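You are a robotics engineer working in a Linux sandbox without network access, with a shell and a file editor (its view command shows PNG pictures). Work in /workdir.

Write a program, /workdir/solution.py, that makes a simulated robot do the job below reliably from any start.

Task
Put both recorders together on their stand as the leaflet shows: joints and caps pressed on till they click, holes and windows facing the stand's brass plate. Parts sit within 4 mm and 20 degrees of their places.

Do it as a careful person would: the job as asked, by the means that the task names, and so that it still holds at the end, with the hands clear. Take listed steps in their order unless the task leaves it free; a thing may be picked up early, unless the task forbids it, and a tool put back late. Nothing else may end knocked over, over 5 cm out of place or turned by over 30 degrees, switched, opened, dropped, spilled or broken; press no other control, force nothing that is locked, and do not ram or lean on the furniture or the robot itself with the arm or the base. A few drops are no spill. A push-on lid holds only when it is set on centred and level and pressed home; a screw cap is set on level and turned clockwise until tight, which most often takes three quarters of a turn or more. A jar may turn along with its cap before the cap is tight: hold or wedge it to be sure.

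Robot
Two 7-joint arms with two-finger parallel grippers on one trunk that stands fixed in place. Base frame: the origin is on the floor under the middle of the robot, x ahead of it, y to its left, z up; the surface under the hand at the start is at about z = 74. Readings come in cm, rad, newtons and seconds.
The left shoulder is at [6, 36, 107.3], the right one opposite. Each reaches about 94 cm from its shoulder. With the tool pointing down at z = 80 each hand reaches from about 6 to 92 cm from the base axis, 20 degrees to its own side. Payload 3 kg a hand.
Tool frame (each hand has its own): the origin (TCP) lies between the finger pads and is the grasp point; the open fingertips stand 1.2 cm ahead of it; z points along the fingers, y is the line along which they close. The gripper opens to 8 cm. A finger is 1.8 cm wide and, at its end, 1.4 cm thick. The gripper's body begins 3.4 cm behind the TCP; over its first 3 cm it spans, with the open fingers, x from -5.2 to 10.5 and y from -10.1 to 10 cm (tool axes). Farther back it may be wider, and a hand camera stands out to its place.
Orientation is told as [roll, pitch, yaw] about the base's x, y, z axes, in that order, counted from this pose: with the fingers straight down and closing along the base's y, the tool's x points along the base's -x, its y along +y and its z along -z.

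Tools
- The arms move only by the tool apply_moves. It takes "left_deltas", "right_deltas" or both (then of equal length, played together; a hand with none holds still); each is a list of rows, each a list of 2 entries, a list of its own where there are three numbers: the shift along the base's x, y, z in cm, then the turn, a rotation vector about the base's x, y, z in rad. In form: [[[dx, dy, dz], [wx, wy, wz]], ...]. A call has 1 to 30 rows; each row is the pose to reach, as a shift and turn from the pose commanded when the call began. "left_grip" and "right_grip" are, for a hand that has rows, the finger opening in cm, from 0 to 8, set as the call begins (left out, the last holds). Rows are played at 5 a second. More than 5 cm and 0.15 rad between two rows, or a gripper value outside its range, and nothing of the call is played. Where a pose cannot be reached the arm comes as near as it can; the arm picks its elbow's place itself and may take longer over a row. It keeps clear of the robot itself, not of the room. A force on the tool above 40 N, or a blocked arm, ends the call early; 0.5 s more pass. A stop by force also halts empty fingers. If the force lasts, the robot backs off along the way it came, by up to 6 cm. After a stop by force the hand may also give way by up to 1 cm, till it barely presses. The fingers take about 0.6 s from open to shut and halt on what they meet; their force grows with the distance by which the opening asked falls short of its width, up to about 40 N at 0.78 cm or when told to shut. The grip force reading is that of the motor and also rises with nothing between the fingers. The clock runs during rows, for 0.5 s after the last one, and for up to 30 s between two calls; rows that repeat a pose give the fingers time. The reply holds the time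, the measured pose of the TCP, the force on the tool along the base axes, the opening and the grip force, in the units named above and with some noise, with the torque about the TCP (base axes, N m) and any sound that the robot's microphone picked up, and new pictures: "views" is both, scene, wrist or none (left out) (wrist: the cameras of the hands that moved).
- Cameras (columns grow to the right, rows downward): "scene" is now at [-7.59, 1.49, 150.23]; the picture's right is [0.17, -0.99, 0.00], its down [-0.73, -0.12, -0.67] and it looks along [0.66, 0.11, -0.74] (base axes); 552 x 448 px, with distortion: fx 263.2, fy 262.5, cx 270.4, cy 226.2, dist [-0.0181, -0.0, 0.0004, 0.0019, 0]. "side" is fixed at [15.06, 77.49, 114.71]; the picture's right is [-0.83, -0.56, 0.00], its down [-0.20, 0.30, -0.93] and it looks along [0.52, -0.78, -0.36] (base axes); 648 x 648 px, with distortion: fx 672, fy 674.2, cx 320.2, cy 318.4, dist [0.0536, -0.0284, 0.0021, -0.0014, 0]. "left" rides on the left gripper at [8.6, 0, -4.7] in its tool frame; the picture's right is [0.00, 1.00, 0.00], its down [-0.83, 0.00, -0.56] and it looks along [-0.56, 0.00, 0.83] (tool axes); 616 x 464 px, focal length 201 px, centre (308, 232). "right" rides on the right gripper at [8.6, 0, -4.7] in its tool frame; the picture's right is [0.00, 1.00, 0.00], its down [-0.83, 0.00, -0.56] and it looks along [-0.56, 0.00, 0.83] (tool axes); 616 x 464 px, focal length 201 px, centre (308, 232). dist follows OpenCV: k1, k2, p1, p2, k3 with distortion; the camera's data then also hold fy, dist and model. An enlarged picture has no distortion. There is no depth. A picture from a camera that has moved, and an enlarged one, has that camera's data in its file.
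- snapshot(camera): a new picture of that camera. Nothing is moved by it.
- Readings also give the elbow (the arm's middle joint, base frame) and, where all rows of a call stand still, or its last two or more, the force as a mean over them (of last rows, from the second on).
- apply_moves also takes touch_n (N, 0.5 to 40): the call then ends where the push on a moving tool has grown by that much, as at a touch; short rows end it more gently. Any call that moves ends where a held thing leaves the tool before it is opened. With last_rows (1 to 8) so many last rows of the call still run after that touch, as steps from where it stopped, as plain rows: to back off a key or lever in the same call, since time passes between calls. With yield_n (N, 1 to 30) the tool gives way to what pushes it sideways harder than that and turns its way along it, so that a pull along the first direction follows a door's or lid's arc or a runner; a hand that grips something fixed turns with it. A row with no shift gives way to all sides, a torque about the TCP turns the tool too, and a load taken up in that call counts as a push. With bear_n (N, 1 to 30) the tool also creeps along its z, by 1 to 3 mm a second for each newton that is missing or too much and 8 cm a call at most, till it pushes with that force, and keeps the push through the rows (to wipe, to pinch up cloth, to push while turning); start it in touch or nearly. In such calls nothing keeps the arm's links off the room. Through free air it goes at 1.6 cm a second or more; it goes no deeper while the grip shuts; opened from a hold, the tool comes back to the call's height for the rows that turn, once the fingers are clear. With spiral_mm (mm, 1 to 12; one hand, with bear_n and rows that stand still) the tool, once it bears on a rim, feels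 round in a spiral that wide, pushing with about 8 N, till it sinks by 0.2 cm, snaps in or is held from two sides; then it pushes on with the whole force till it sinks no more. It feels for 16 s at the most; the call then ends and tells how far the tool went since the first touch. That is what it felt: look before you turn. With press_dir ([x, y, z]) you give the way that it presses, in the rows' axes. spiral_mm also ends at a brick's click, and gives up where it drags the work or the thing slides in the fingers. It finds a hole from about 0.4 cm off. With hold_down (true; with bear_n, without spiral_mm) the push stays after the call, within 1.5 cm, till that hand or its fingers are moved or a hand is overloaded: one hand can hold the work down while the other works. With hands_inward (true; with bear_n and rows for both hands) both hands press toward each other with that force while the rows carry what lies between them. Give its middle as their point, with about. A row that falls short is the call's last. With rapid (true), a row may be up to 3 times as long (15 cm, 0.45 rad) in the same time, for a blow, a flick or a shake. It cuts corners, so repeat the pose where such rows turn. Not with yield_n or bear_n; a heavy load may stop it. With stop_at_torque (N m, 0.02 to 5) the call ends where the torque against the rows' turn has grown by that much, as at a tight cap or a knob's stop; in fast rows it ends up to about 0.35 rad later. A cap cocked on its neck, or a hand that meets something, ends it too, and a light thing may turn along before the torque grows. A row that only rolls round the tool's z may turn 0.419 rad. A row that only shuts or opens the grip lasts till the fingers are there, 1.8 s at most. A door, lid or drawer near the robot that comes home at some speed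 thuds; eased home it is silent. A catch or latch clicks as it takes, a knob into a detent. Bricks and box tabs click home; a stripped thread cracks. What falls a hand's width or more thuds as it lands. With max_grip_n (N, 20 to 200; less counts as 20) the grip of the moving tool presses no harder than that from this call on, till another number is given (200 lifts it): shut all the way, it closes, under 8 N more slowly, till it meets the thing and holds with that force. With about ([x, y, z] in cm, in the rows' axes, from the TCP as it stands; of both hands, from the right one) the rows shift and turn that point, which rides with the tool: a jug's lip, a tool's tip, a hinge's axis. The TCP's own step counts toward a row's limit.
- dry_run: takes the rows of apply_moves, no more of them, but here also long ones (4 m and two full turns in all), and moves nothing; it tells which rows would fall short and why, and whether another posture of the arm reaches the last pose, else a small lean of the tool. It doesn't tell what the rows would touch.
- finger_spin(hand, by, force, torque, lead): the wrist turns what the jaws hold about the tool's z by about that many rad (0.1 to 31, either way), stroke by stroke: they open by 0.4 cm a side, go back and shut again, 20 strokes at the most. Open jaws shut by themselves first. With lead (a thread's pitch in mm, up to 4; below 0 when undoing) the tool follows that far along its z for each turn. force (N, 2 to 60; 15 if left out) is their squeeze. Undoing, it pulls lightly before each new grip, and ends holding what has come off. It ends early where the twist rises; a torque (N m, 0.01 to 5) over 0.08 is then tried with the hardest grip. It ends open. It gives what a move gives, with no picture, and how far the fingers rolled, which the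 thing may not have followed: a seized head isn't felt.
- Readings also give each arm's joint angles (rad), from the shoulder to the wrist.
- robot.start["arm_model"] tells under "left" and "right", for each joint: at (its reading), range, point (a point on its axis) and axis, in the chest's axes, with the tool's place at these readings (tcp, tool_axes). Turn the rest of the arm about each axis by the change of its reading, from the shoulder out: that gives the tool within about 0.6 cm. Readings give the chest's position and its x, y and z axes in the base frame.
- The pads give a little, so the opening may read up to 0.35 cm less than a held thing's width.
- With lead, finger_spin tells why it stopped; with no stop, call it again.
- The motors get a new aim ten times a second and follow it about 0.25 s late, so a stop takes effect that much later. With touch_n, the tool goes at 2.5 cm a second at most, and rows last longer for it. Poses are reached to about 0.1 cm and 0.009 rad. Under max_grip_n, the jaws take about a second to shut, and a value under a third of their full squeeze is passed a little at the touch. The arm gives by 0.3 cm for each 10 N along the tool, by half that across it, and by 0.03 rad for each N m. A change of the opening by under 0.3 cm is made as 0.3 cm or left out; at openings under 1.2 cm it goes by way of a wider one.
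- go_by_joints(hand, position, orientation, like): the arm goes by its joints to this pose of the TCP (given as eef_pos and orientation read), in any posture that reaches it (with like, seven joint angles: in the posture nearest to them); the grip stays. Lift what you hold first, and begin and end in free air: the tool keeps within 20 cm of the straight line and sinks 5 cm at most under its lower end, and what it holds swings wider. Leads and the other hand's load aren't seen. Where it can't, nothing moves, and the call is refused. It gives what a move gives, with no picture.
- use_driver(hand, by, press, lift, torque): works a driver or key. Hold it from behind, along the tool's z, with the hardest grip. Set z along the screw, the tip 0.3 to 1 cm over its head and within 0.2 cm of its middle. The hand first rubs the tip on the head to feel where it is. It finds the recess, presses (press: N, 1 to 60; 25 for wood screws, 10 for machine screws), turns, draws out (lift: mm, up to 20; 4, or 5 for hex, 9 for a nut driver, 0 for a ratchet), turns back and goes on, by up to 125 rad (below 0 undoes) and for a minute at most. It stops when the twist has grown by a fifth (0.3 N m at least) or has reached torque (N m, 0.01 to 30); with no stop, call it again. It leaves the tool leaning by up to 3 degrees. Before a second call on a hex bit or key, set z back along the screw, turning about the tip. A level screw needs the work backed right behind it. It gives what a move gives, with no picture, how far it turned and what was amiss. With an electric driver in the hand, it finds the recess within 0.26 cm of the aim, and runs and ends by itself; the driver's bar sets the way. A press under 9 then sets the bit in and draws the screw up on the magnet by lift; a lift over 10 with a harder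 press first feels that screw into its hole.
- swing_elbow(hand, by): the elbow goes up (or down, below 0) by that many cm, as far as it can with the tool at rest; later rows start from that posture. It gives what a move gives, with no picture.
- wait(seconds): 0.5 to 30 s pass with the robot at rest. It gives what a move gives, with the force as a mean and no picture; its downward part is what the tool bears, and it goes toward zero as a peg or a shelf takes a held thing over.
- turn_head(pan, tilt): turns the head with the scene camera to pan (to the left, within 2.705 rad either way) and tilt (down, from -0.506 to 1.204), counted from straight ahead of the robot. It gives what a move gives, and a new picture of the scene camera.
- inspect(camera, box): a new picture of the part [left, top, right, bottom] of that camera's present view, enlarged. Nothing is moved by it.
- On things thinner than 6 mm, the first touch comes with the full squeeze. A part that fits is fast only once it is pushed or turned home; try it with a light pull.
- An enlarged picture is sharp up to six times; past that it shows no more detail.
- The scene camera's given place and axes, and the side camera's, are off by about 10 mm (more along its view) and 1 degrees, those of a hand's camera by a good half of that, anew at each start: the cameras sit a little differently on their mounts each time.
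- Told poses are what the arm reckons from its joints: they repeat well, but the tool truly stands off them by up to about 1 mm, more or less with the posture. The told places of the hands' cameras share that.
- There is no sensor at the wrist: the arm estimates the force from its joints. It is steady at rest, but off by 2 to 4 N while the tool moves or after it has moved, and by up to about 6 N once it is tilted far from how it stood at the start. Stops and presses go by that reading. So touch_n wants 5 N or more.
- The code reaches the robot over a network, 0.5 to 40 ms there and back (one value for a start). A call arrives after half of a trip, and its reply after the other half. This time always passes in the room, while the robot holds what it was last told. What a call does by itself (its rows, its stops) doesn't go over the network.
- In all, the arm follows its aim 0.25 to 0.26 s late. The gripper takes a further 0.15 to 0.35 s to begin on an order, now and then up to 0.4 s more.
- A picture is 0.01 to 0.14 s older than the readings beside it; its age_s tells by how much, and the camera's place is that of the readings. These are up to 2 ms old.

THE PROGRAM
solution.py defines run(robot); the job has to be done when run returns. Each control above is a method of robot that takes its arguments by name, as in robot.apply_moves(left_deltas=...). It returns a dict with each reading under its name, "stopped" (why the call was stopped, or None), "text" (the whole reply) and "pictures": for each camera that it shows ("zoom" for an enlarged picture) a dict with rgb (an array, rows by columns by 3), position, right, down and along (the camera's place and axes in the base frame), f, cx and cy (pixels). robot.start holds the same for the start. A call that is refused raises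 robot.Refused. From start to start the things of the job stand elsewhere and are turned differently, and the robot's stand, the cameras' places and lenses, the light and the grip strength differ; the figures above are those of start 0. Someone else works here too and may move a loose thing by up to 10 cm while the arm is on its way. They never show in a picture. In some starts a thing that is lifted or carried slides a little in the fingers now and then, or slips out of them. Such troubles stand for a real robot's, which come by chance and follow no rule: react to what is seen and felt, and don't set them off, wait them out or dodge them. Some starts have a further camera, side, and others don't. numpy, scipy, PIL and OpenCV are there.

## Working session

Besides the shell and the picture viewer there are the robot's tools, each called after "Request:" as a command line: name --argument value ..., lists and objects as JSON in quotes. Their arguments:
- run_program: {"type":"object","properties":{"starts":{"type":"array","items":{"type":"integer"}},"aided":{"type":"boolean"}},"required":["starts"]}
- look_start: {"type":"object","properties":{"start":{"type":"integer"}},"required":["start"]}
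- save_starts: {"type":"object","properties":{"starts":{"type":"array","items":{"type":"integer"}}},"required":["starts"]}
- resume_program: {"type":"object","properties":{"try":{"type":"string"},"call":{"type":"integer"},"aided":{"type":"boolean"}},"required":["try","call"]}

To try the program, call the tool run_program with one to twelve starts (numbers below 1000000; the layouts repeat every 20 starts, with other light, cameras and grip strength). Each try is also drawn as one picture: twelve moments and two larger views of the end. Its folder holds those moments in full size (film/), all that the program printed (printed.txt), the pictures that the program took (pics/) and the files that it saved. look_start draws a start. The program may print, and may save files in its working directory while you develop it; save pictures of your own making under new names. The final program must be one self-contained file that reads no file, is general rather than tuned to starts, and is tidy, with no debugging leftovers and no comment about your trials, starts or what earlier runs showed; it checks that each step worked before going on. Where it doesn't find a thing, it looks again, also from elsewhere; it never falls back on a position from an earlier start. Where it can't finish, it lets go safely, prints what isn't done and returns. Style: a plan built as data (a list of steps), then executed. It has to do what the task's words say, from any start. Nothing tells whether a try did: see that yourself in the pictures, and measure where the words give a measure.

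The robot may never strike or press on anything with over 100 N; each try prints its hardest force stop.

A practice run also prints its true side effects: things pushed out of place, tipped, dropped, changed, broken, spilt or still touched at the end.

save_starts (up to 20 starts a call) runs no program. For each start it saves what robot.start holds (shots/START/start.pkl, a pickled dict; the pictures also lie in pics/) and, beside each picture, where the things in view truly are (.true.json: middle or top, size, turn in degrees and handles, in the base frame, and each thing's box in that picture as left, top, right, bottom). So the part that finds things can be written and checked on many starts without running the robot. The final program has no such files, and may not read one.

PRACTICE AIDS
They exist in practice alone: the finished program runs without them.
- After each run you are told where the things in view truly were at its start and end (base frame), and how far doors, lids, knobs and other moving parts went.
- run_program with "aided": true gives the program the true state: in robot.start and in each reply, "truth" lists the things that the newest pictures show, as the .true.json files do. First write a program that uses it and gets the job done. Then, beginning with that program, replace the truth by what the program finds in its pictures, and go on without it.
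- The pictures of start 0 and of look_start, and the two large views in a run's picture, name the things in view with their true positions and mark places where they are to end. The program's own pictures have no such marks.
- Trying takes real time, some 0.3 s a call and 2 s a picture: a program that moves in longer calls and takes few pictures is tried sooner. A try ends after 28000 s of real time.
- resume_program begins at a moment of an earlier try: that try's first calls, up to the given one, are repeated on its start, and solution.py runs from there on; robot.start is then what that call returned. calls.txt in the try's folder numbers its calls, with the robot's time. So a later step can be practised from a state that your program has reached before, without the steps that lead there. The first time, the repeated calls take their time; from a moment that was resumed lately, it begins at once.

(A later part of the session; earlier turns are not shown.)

```bash
cd /workdir; python3 -c "
from PIL import Image
import numpy as np
for k in range(2):
  W=Image.new('RGB',(4*480,3*330))
  for i in range(10):
    s=k*10+i
    im=Image.open(f'shots/{s}/pics/000_scene.png'); print(s,im.size)
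    w,h=im.size
    im=im.crop((w*.2,h*.2,w*.8,h*.7)).resize((480,330),Image.LANCZOS)
    W.paste(im,((i%4)*480,(i//4)*330))
  W.save(f'/tmp/m{k}.png')
"
```

```text
0 (552, 448)
1 (552, 448)
2 (552, 448)
3 (552, 448)
4 (552, 448)
5 (552, 448)
6 (552, 448)
7 (552, 448)
8 (552, 448)
9 (552, 448)
10 (552, 448)
11 (552, 448)
12 (552, 448)
13 (552, 448)
14 (552, 448)
15 (552, 448)
16 (552, 448)
17 (552, 448)
18 (552, 448)
19 (552, 448)
```

View /tmp/m0.png

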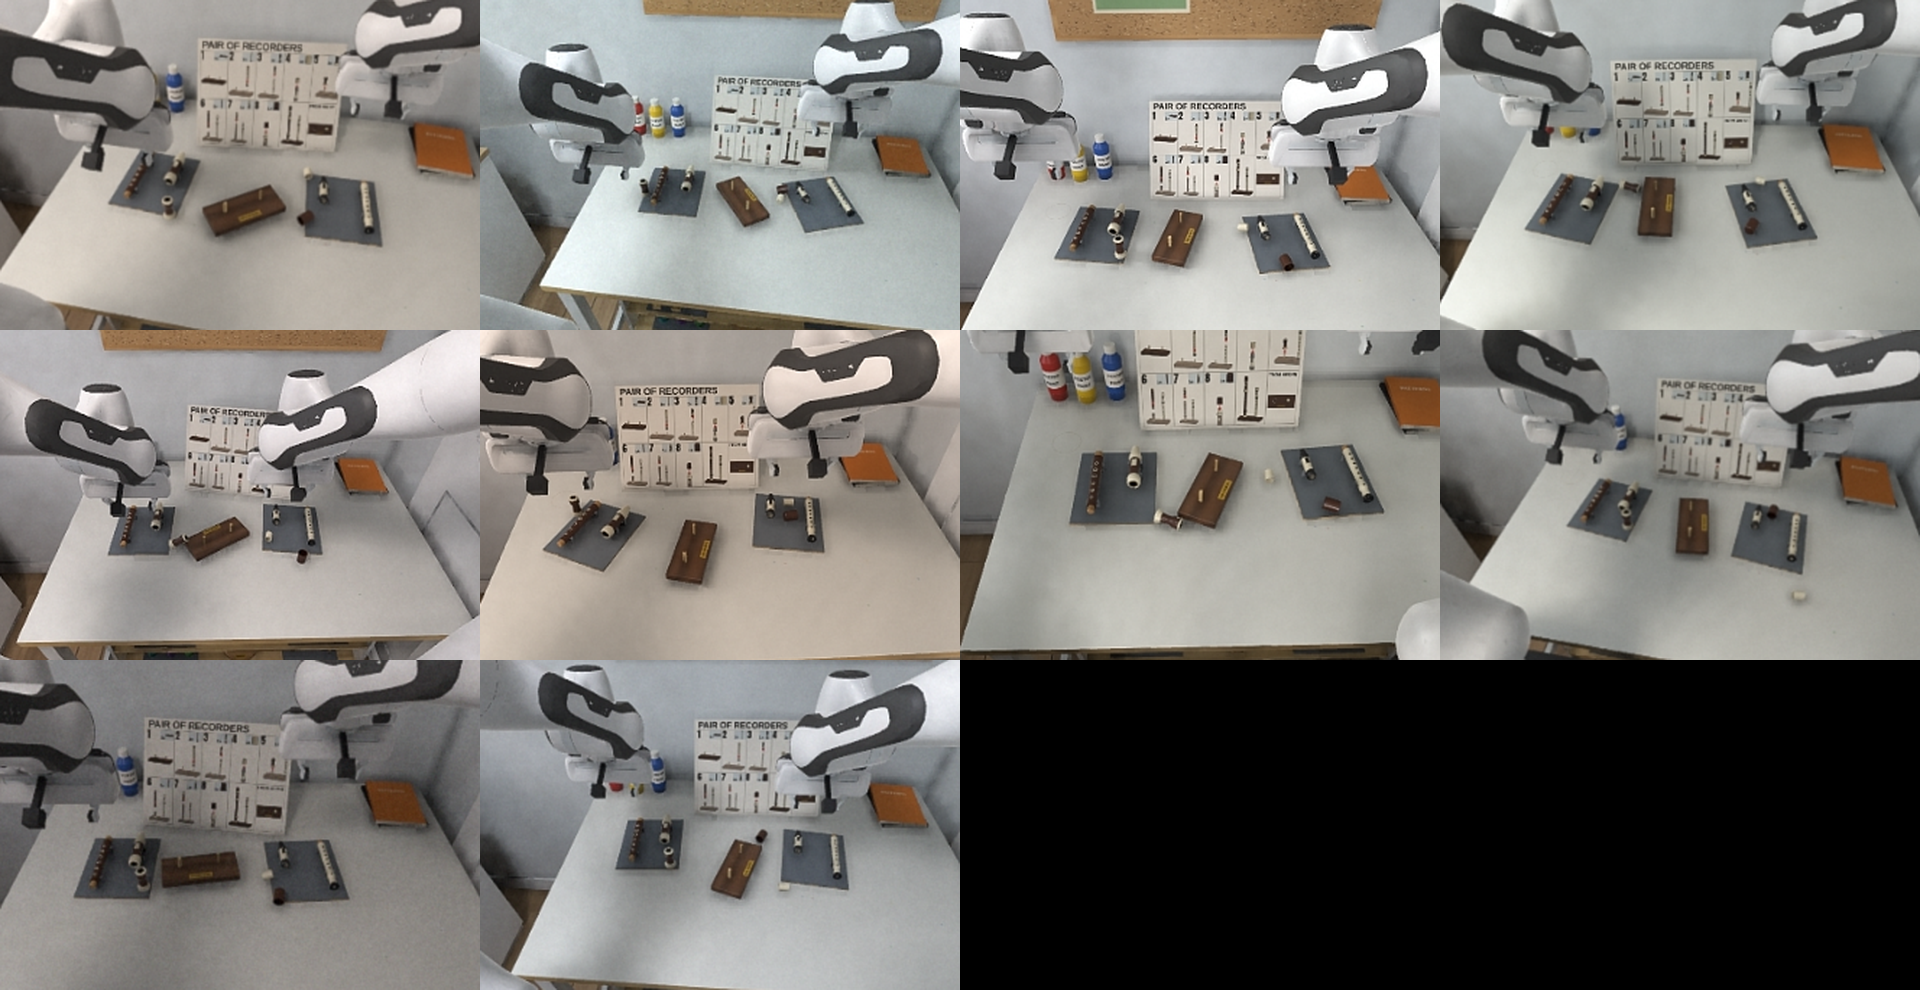

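View /tmp/m1.png

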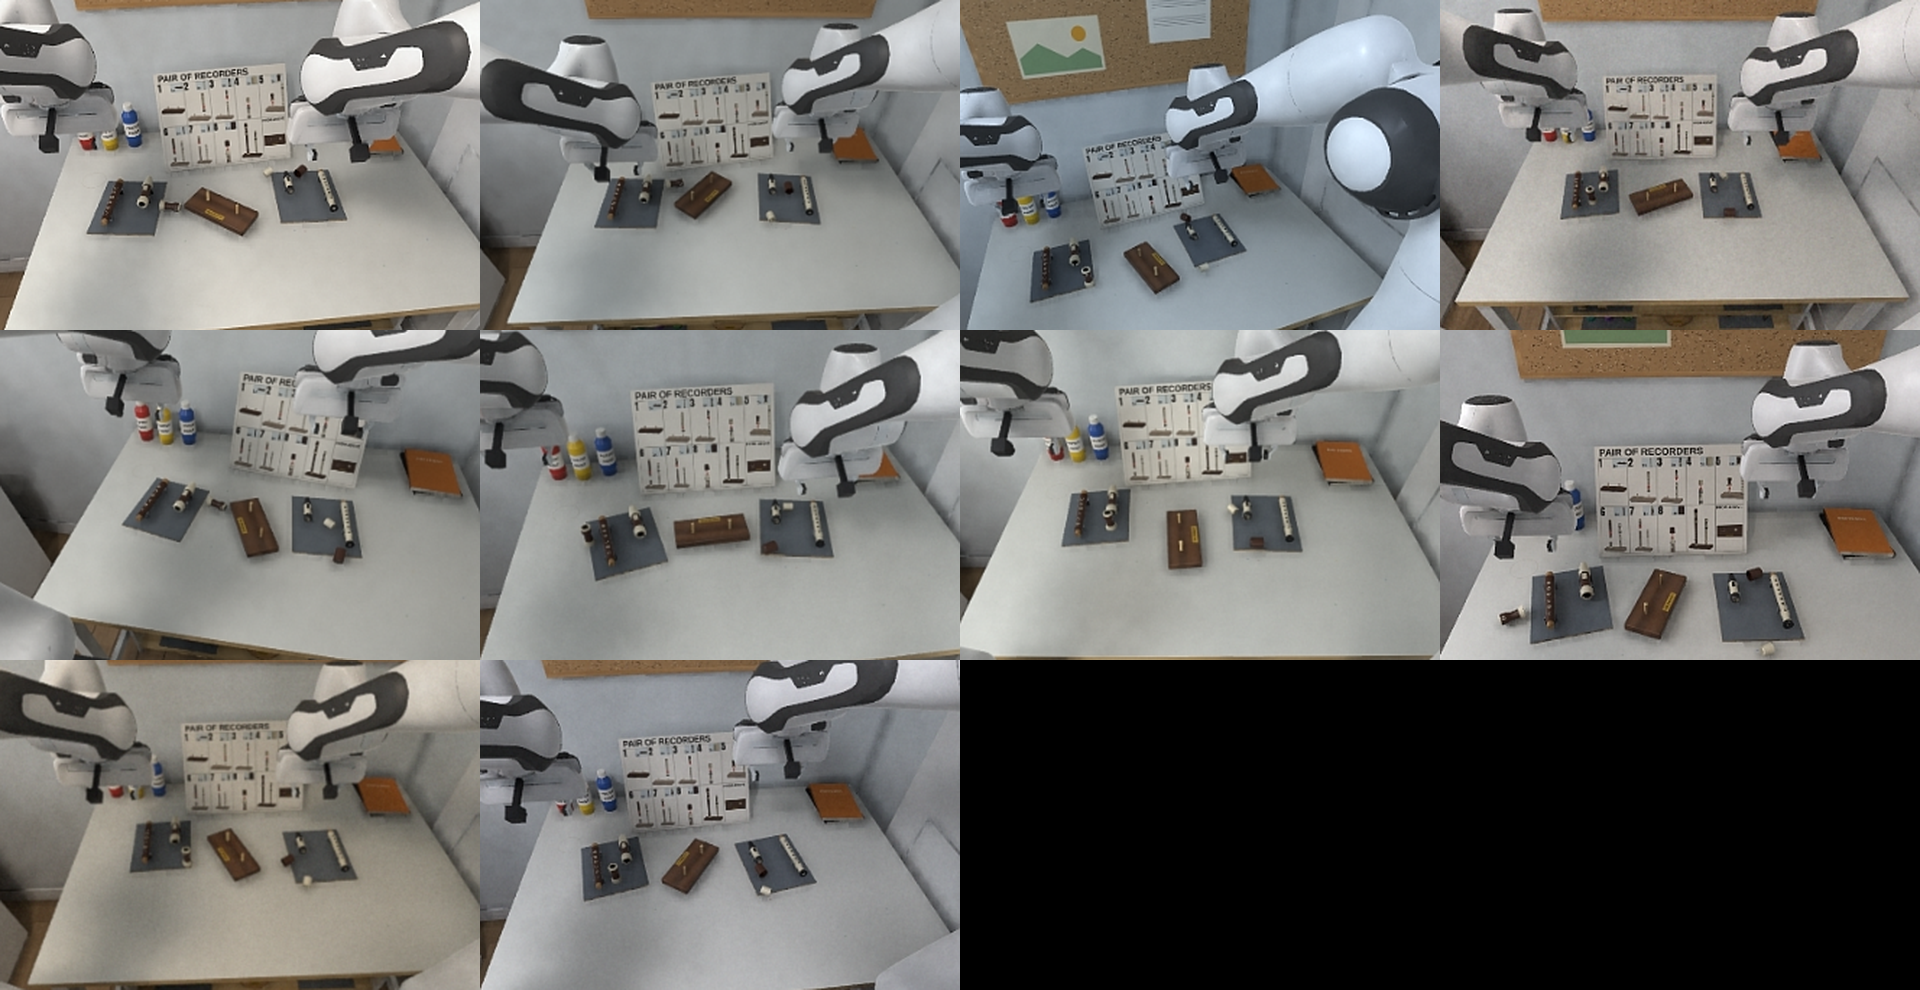

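```bash
cd /workdir; cat > solution.py <<'E'
import numpy as np
from PIL import Image
def run(robot):
    def z(cam,box,name):
        r=robot.inspect(camera=cam,box=box)
        p=r['pictures']['zoom']
        print(name,p['rgb'].shape,{k:v for k,v in p.items() if k!='rgb'})
        Image.fromarray(p['rgb']).save(name+'.png')
    z('side',[0,140,290,400],'leaf_side')
    z('scene',[243,112,355,196],'leaf_scene')
    z('side',[60,380,330,540],'descant')
    z('side',[290,270,480,440],'sopr')
    z('right',[320,230,616,440],'leaf_r')
    z('right',[250,50,430,220],'sopr_r')
    # look at the leaflet with right hand
    from scipy.spatial.transform import Rotation as R
    n=8
    rows=[[[(0)*(i+1)/n,(25)*(i+1)/n,0],[0,-0.45*(i+1)/n,0]] for i in range(n)]
    r=robot.apply_moves(right_deltas=rows,views='both')
    print(r['text'])
    Image.fromarray(r['pictures']['right']['rgb']).save('leaf_r2.png')
    for i,b in enumerate([[130,100,330,250],[300,100,500,250],[130,220,330,370],[300,220,500,370]]):
        z('right',b,'leaf_q%d'%i)
E
```

```text
(no output)
```

Request:
run_program --starts '[0]'

```text
start 0: the program ran to its end; ended at 5 s after 11 calls; force stops 0; side effects: none; picture: runs/002_start0/film.png
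truly, at the start (base frame, cm): recorder stand middle [56.7, 8.6, 76.9], turned -55.0 degrees; cream body joint middle [63.3, -22.5, 76.4], turned -89.0 degrees; brown foot joint middle [52.2, 27.3, 77.5], turned -106.0 degrees; cream head joint middle [67.1, -11.4, 76.4], turned -89.0 degrees; cream mouthpiece cap middle [73.1, -7.1, 75.7], turned 98.0 degrees; brown body joint middle [63.4, 38.9, 76.6], turned -94.0 degrees; brown head joint middle [67.5, 29.6, 76.7], turned -93.0 degrees; brown mouthpiece cap middle [56.6, -7.2, 76.0], turned 46.0 degrees; sopranino parts board middle [63.3, -16.5, 75.2], turned -89.0 degrees; descant parts board middle [63.4, 34.4, 75.3], turned -94.0 degrees; recorder leaflet middle [92.3, 7.3, 87.3], turned -83.0 degrees
truly, at the end (base frame, cm): recorder stand middle [56.7, 8.6, 76.9], turned -55.0 degrees; cream body joint middle [63.3, -22.5, 76.4], turned -89.0 degrees; brown foot joint middle [52.2, 27.3, 77.5], turned -106.0 degrees; cream head joint middle [67.1, -11.4, 76.4], turned -89.0 degrees; cream mouthpiece cap middle [73.1, -7.1, 75.7], turned 98.0 degrees; brown body joint middle [63.4, 38.9, 76.6], turned -94.0 degrees; brown head joint middle [67.5, 29.6, 76.7], turned -93.0 degrees; brown mouthpiece cap middle [56.6, -7.2, 76.0], turned 46.0 degrees; recorder leaflet middle [92.3, 7.3, 87.3], turned -83.0 degrees; descant parts board middle [63.4, 34.4, 75.3], turned -94.0 degrees; sopranino parts board middle [63.3, -16.5, 75.2], turned -89.0 degrees
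[-0.2011,  0.3009, -0.9322]), 'along': array([ 0.518 , -0.7751, -0.3619]), 'f': 2295.7, 'cx': 103.0, 'cy': 200.0, 'age_s': 0.067}
leaf_r (464, 616, 3) {'position': array([ 57.77, -18.18, 107.34]), 'right': array([ 8.0e-04,  1.0e+00, -1.3e-03]), 'down': array([8.266e-01, 1.000e-04, 5.628e-01]), 'along': array([ 0.5627, -0.0015, -0.8266]), 'f': 418.5, 'cx': -25.0, 'cy': 17.6, 'age_s': 0.041}
sopr_r (464, 616, 3) {'position': array([ 57.77, -18.18, 107.34]), 'right': array([ 8.0e-04,  1.0e+00, -1.3e-03]), 'down': array([8.266e-01, 1.000e-04, 5.627e-01]), 'along': array([ 0.5627, -0.0015, -0.8266]), 'f': 548.8, 'cx': 220.7, 'cy': 496.8, 'age_s': 0.04}
clock: 4.1
left_eef_pos: [42.23, 30.38, 102.73]
left_orientation: [0.0, 0.0, 0.002]
left_force: [-0.9, -0.1, -0.1]
left_moment: [-0.07, -0.02, -0.02]
left_finger_gap: 8.0
left_grip_force: 0.2
left_joint angles: [0.082, -0.511, 0.07, 2.698, 0.044, 0.955, 0.12]
left_elbow: [-2.31, 36.1, 138.9]
right_eef_pos: [66.38, 6.87, 102.61]
right_orientation: [-0.002, -0.447, -0.003]
right_force: [0.1, 0.9, -0.8]
right_moment: [0.18, 0.18, -0.18]
right_finger_gap: 8.0
right_grip_force: 0.1
right_joint angles: [0.613, 0.473, 0.051, 1.635, -0.45, 0.723, 0.953]
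right_elbow: [23.51, -23.21, 131.71]
right joints allow a turn about the tool's z of: [1.745, -4.887]
chest position: [-0.0, -0.03, 107.3]
chest axes: [[1.0, 0.0, -0.0001], [0.0, 1.0, 0.0003], [0.0001, -0.0003, 1.0]]
head pan, tilt: [0.168, 0.831]
leaf_q0 (464, 616, 3) {'position': array([ 56.56,   6.91, 103.23]), 'right': array([ 0.0016,  1.    , -0.0015]), 'down': array([5.027e-01, 5.000e-04, 8.645e-01]), 'along': array([ 0.8645, -0.0021, -0.5027]), 'f': 619.3, 'cx': 548.2, 'cy': 407.6, 'age_s': 0.028}
leaf_q1 (464, 616, 3) {'position': array([ 56.58,   6.87, 103.23]), 'right': array([ 0.0015,  1.    , -0.0014]), 'down': array([5.028e-01, 5.000e-04, 8.644e-01]), 'along': array([ 0.8644, -0.002 , -0.5028]), 'f': 619.3, 'cx': 24.6, 'cy': 407.6, 'age_s': 0.014}
leaf_q2 (464, 616, 3) {'position': array([ 56.57,   6.85, 103.24]), 'right': array([ 0.0018,  1.    , -0.0012]), 'down': array([5.033e-01, 1.000e-04, 8.642e-01]), 'along': array([ 0.8642, -0.0021, -0.5033]), 'f': 619.3, 'cx': 548.2, 'cy': 38.0, 'age_s': 0.034}
leaf_q3 (464, 616, 3) {'position': array([ 56.56,   6.85, 103.25]), 'right': array([ 0.0018,  1.    , -0.0012]), 'down': array([5.034e-01, 1.000e-04, 8.641e-01]), 'along': array([ 0.8641, -0.0021, -0.5034]), 'f': 619.3, 'cx': 24.6, 'cy': 38.0, 'age_s': 0.043}
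```

```bash
cd /workdir; ls -R runs/002_start0 | head -60; cat runs/002_start0/calls.txt
```

```text
runs/002_start0:
calls.txt
descant.png
film
film.png
leaf_q0.png
leaf_q1.png
leaf_q2.png
leaf_q3.png
leaf_r.png
leaf_r2.png
leaf_scene.png
leaf_side.png
pics
printed.txt
solution.py
sopr.png
sopr_r.png

runs/002_start0/film:
00_0s.png
01_0s.png
02_0s.png
03_4s.png
04_4s.png
05_4s.png
06_4s.png
07_4s.png
08_4s.png
09_5s.png
10_5s.png
11_5s.png

runs/002_start0/pics:
000_left.json
000_left.png
000_right.json
000_right.png
000_scene.json
000_scene.png
000_side.json
000_side.png
001_zoom.json
001_zoom.png
002_zoom.json
002_zoom.png
003_zoom.json
003_zoom.png
004_zoom.json
004_zoom.png
005_zoom.json
005_zoom.png
006_zoom.json
006_zoom.png
007_right.json
007_right.png
007_scene.json
007_scene.png
008_zoom.json
008_zoom.png
1 0.1 s inspect
2 0.4 s inspect
3 0.6 s inspect
4 0.9 s inspect
5 1.2 s inspect
6 1.4 s inspect
7 4.1 s apply_moves
8 4.3 s inspect
9 4.5 s inspect
10 4.7 s inspect
11 5.0 s inspect
```

View /workdir/runs/002_start0/leaf_side.png

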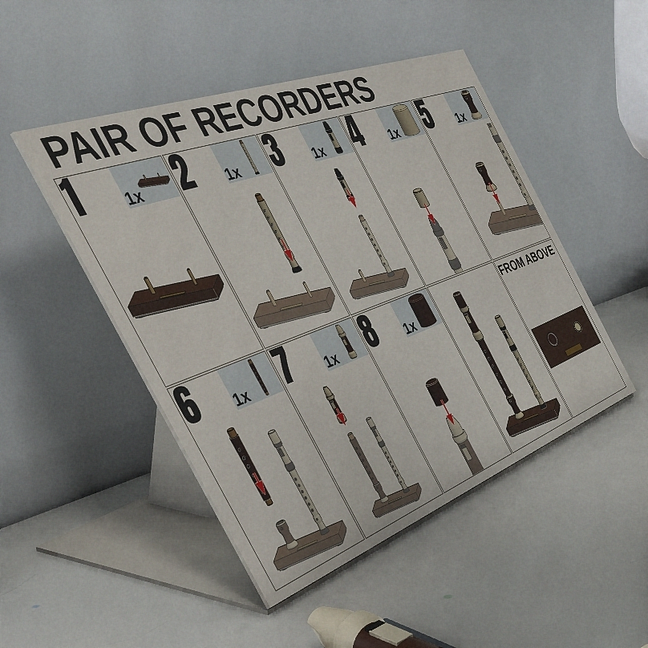

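```bash
cd /workdir/runs/002_start0; python3 -c "
from PIL import Image
W=Image.new('RGB',(1232,928))
for i in range(4): W.paste(Image.open(f'leaf_q{i}.png'),((i%2)*616,(i//2)*464))
W.rotate(180).save('/tmp/a.png')
W=Image.new('RGB',(1900,648))
W.paste(Image.open('descant.png'),(0,0));W.paste(Image.open('sopr.png'),(648,0));W.paste(Image.open('sopr_r.png'),(1296,0));W.save('/tmp/b.png')
"
```

```text
(no output)
```

View /tmp/a.png

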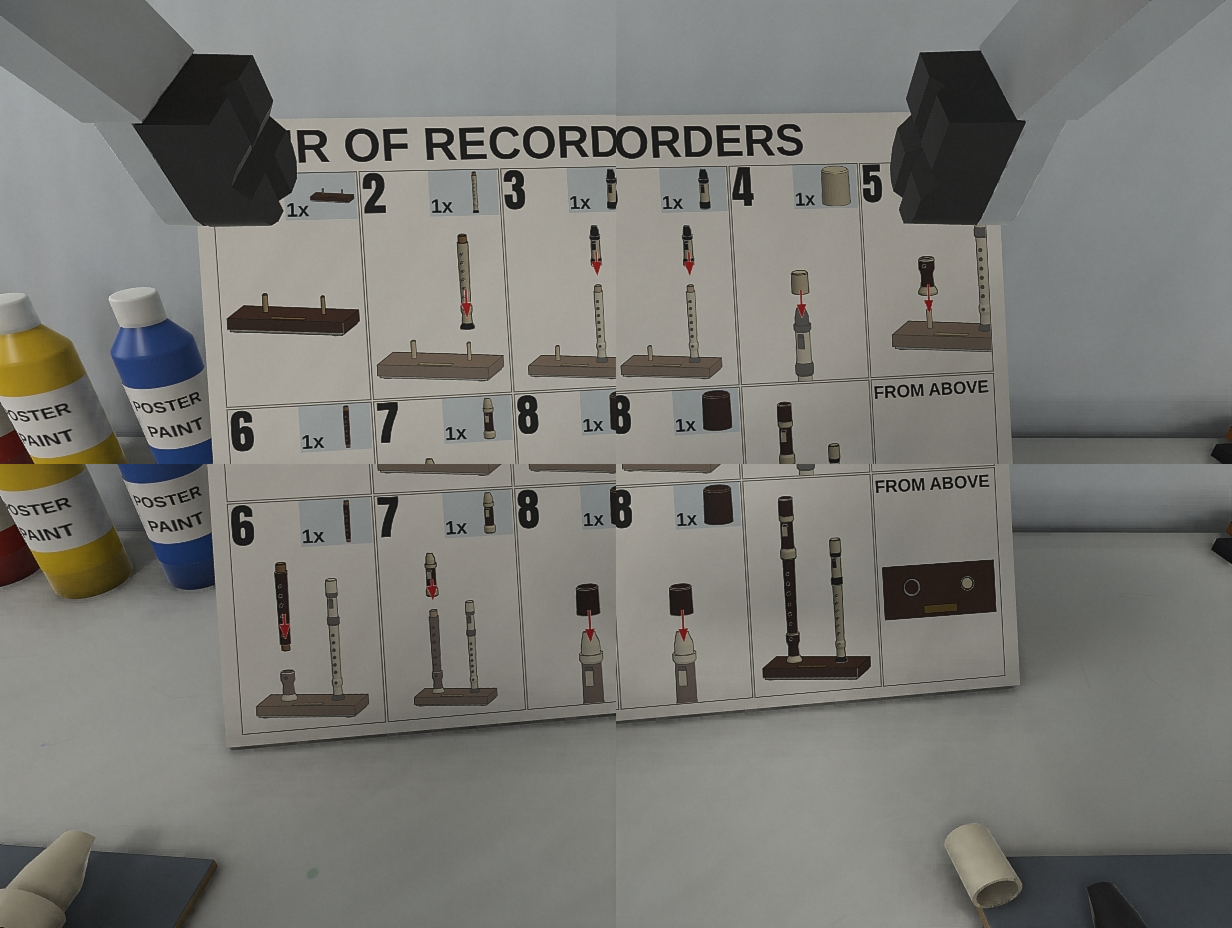

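View /tmp/b.png

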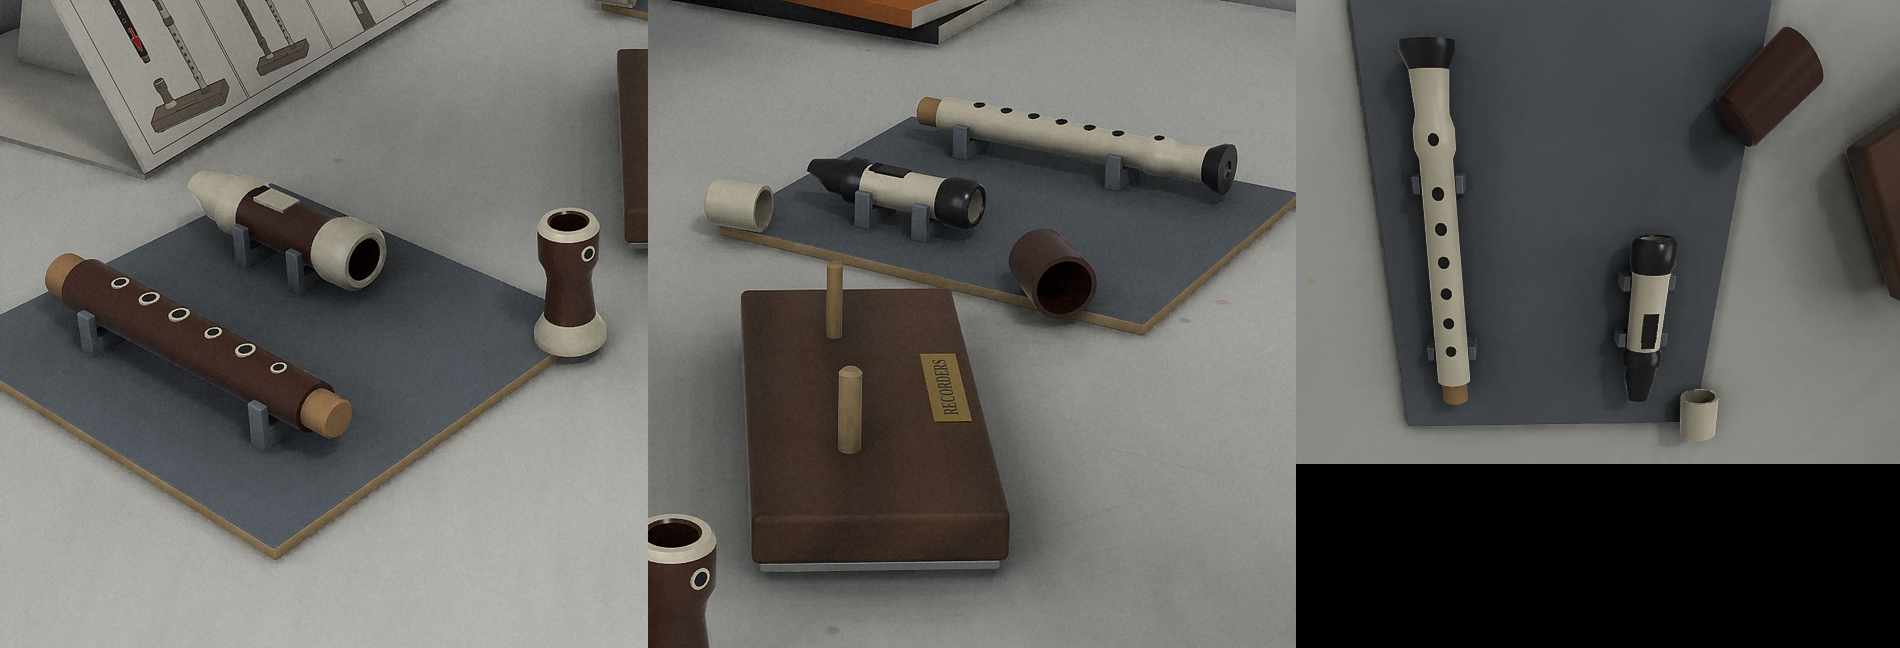

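Request:
look_start --start 4

```text
clock: 0.0
left_eef_pos: [51.77, 21.09, 99.21]
left_orientation: [0.0, 0.0, 0.0]
left_force: [0.0, 0.0, 0.0]
left_moment: [0.0, 0.0, 0.0]
left_finger_gap: 8.0
left_grip_force: 0.1
left_joint angles: [0.175, -0.093, 0.14, 2.396, 0.016, 0.836, 0.302]
left_elbow: [11.0, 34.0, 139.48]
right_eef_pos: [54.38, -17.16, 100.81]
right_orientation: [0.0, 0.0, -0.002]
right_force: [0.0, 0.0, 0.0]
right_moment: [0.0, 0.0, 0.0]
right_finger_gap: 8.0
right_grip_force: 0.1
right_joint angles: [0.286, -0.009, 0.086, 2.251, 0.0, 0.899, 0.372]
right_elbow: [13.4, -33.08, 139.01]
chest position: [0.0, -0.0, 107.3]
chest axes: [[1.0, -0.0004, 0.0], [0.0004, 1.0, 0.0], [0.0, 0.0, 1.0]]
head pan, tilt: [-0.031, 0.798]
pictures: runs/003_start4/pics/000_scene.png, runs/003_start4/pics/000_right.png, runs/003_start4/pics/000_left.png, runs/003_start4/pics/000_side.png
```

View /workdir/runs/002_start0/film.png

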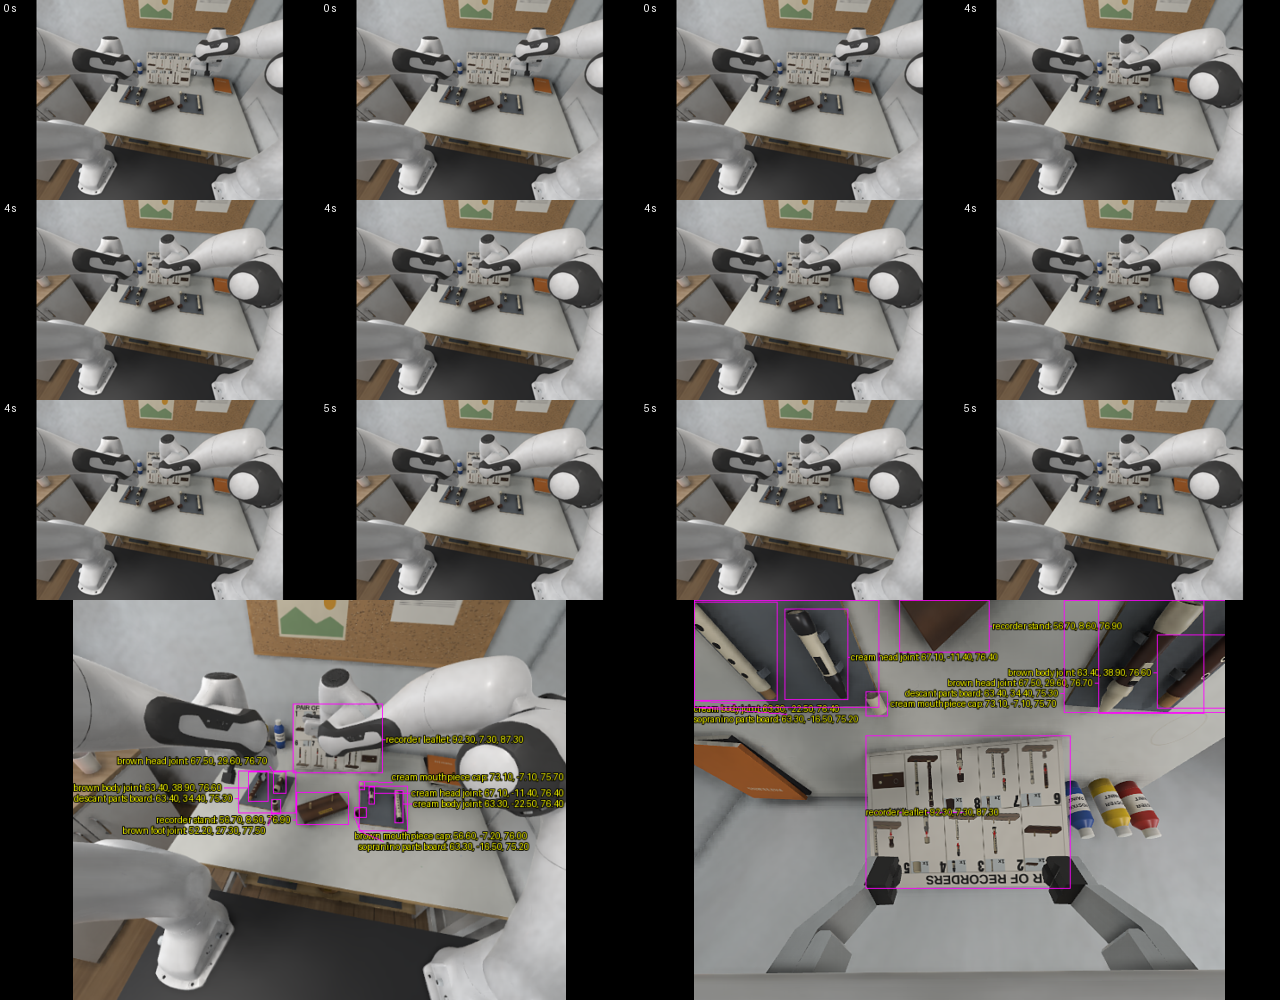

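View /workdir/runs/003_start4/pics/000_side.png

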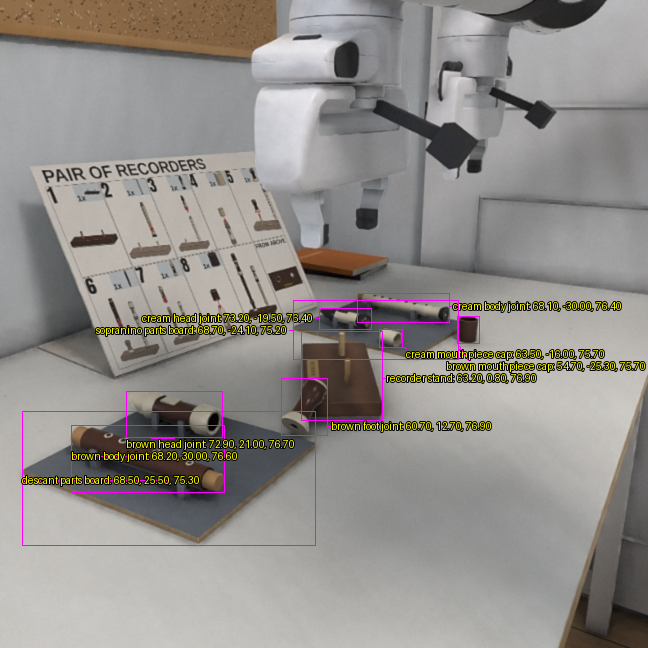

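```bash
cd /workdir; python3 -c "
import pickle,numpy as np
for s in range(20):
    st=pickle.load(open(f'shots/{s}/start.pkl','rb'))
    p=st['pictures']
    print(s,p['side']['position'],p['scene']['f'],p['left']['f'],p['right']['f'],p['left']['rgb'].shape, 'dist' in p['left'], np.round(p['left']['position']-st['left_eef_pos'],2), np.round(p['right']['position']-st['right_eef_pos'],2), np.round(p['left']['along'],3),np.round(p['right']['along'],3))
"; pip list 2>/dev/null; which gcc g++ cc
```

```text
0 [ 15.06  77.49 114.71] 263.2 201.1 201.1 (464, 616, 3) False [-8.57  0.03  4.79] [-8.53 -0.07  4.75] [ 0.562 -0.001 -0.827] [ 0.563 -0.002 -0.827]
1 [ 29.35 107.51 136.94] 236.1 201.1 201.1 (464, 616, 3) False [-8.6  0.   4.8] [-8.51  0.05  4.78] [ 0.563  0.    -0.826] [ 0.564  0.001 -0.826]
2 [ 12.55 100.51 119.28] 277.5 201.1 201.1 (464, 616, 3) False [-8.54 -0.02  4.8 ] [-8.64  0.06  4.78] [ 0.562 -0.001 -0.827] [ 0.562 -0.001 -0.828]
3 [  8.24  71.7  106.82] 252.6 201.1 201.1 (464, 616, 3) False [-8.62 -0.03  4.82] [-8.58  0.11  4.81] [ 0.562 -0.    -0.827] [ 0.562 -0.    -0.827]
4 [ 24.61  70.53 108.44] 224.9 201.1 201.1 (464, 616, 3) False [-8.55 -0.03  4.78] [-8.62  0.04  4.8 ] [ 0.562 -0.    -0.827] [ 0.562 -0.001 -0.827]
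5 [ 41.53  77.62 125.39] 279.4 201.1 201.1 (464, 616, 3) False [-8.65 -0.02  4.82] [-8.5   0.1   4.77] [ 0.561  0.    -0.828] [ 0.561 -0.    -0.828]
6 [  1.66  92.25 122.74] 292.0 201.1 201.1 (464, 616, 3) False [-8.59  0.04  4.84] [-8.52 -0.02  4.79] [ 0.561 -0.001 -0.828] [ 0.561 -0.001 -0.828]
7 [  2.47  77.84 107.57] 236.9 201.1 201.1 (464, 616, 3) False [-8.57  0.01  4.81] [-8.54 -0.03  4.77] [ 0.562  0.001 -0.827] [ 0.562  0.    -0.827]
8 [ 41.89  79.16 120.41] 275.5 201.1 201.1 (464, 616, 3) False [-8.62 -0.04  4.81] [-8.51  0.09  4.81] [ 0.564  0.    -0.826] [ 0.564  0.001 -0.826]
9 [ 14.11  69.4  113.55] 233.5 201.1 201.1 (464, 616, 3) False [-8.63  0.02  4.79] [-8.47  0.03  4.79] [ 0.564  0.001 -0.826] [ 0.563  0.001 -0.827]
10 [ 27.52  61.69 123.63] 259.7 201.1 201.1 (464, 616, 3) False [-8.55  0.02  4.79] [-8.58 -0.04  4.76] [ 0.561  0.    -0.828] [ 0.562  0.    -0.827]
11 [ 24.61  66.19 111.49] 223.1 201.1 201.1 (464, 616, 3) False [-8.62  0.04  4.81] [-8.49  0.1   4.79] [ 0.565 -0.001 -0.825] [ 0.563  0.    -0.827]
12 [  1.31  82.76 131.46] 226.8 201.1 201.1 (464, 616, 3) False [-8.53  0.05  4.74] [-8.48 -0.05  4.79] [ 0.561  0.001 -0.828] [ 0.563 -0.001 -0.826]
13 [ 30.    70.84 112.05] 222.7 201.1 201.1 (464, 616, 3) False [-8.57  0.04  4.74] [-8.53 -0.04  4.77] [ 0.563  0.    -0.826] [ 0.561 -0.001 -0.828]
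14 [ 12.27 112.3  116.72] 235.0 201.1 201.1 (464, 616, 3) False [-8.6  -0.01  4.81] [-8.63  0.1   4.77] [ 0.563 -0.002 -0.826] [ 0.564 -0.002 -0.826]
15 [ 34.05  65.16 121.43] 273.0 201.1 201.1 (464, 616, 3) False [-8.64  0.02  4.83] [-8.45  0.06  4.77] [ 0.562 -0.001 -0.827] [ 0.562 -0.001 -0.827]
16 [ 24.14  77.71 108.21] 242.3 201.1 201.1 (464, 616, 3) False [-8.64  0.    4.81] [-8.52  0.06  4.78] [ 0.56   0.    -0.828] [ 0.562  0.001 -0.827]
17 [ 33.68  83.75 113.49] 292.1 201.1 201.1 (464, 616, 3) False [-8.6  -0.04  4.8 ] [-8.57  0.09  4.76] [ 0.563  0.    -0.827] [ 0.563  0.    -0.827]
18 [ 18.32  67.13 112.75] 225.1 201.1 201.1 (464, 616, 3) False [-8.62  0.    4.83] [-8.51  0.06  4.78] [ 0.562  0.001 -0.827] [ 0.562  0.002 -0.827]
19 [ 19.97  71.6  122.93] 221.9 201.1 201.1 (464, 616, 3) False [-8.55 -0.02  4.8 ] [-8.66 -0.03  4.76] [ 0.562  0.    -0.827] [ 0.562 -0.001 -0.827]which: no gcc in (/usr/local/sbin:/usr/local/bin:/usr/sbin:/usr/bin:/sbin:/bin)
which: no g++ in (/usr/local/sbin:/usr/local/bin:/usr/sbin:/usr/bin:/sbin:/bin)
which: no cc in (/usr/local/sbin:/usr/local/bin:/usr/sbin:/usr/bin:/sbin:/bin)
```

```bash
mkdir -p /workdir/dev && cd /workdir/dev; cat > home.py <<'E'
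import pickle,numpy as np
from scipy.spatial.transform import Rotation as R
np.set_printoptions(precision=3,suppress=True)
for s in (0,5):
  st=pickle.load(open(f'../shots/{s}/start.pkl','rb'))
  for h in ('left','right'):
    m=st['arm_model'][h]
    P=np.array(m['point']+[m['tcp']]);A=np.array(m['axis']+m['tool_axes'])
    for j in range(7):
        r=R.from_rotvec(A[j]/np.linalg.norm(A[j])*-m['at'][j]).as_matrix()
        P[j+1:]=(P[j+1:]-P[j])@r.T+P[j];A[j+1:]=A[j+1:]@r.T
    print(h);print(np.c_[P,A[:8]]);print(A[7:])
E
python3 home.py | head -48
```

```text
left
[[ 6.    36.     0.     0.     0.    -1.   ]
 [ 6.    36.     0.    -0.     1.     0.   ]
 [ 5.998 35.999 31.602  0.     0.    -1.   ]
 [14.244 36.004 31.603 -0.     1.    -0.   ]
 [ 5.991 35.998 70.006  0.    -0.    -1.   ]
 [ 5.991 35.998 70.006  0.     1.    -0.   ]
 [-2.815 36.008 80.702  0.    -0.    -1.   ]
 [-2.811 36.006 90.702  1.    -0.     0.   ]]
[[ 1. -0.  0.]
 [ 0.  1. -0.]
 [-0.  0.  1.]]
right
[[  6.    -36.      0.      0.      0.      1.   ]
 [  6.    -36.      0.     -0.      1.      0.   ]
 [  6.009 -35.998  31.597   0.      0.      1.   ]
 [ 14.251 -36.003  31.6    -0.      1.     -0.   ]
 [  6.004 -35.996  70.001   0.      0.      1.   ]
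 [  6.004 -35.996  70.001  -0.      1.     -0.   ]
 [ -2.79  -36.001  80.707   0.      0.      1.   ]
 [ -2.793 -36.     90.707   1.      0.     -0.   ]]
[[ 1.  0. -0.]
 [-0.  1. -0.]
 [ 0.  0.  1.]]
left
[[ 6.    36.     0.     0.     0.    -1.   ]
 [ 6.    36.     0.    -0.     1.     0.   ]
 [ 6.005 36.005 31.6   -0.    -0.    -1.   ]
 [14.25  36.005 31.602 -0.     1.    -0.   ]
 [ 6.011 36.    70.009 -0.     0.    -1.   ]
 [ 6.011 36.    70.009 -0.     1.    -0.   ]
 [-2.79  36.    80.708 -0.     0.    -1.   ]
 [-2.792 35.998 90.708  1.     0.    -0.   ]]
[[ 1.  0. -0.]
 [-0.  1.  0.]
 [ 0. -0.  1.]]
right
[[  6.    -36.      0.      0.      0.      1.   ]
 [  6.    -36.      0.      0.      1.      0.   ]
 [  5.995 -36.     31.601  -0.      0.      1.   ]
 [ 14.243 -36.003  31.604  -0.      1.      0.   ]
 [  5.992 -36.001  70.015  -0.      0.      1.   ]
 [  5.992 -36.001  70.015   0.      1.      0.   ]
 [ -2.807 -35.996  80.707  -0.      0.      1.   ]
 [ -2.804 -35.997  90.707   1.     -0.      0.   ]]
[[ 1. -0.  0.]
 [ 0.  1. -0.]
 [-0.  0.  1.]]
```

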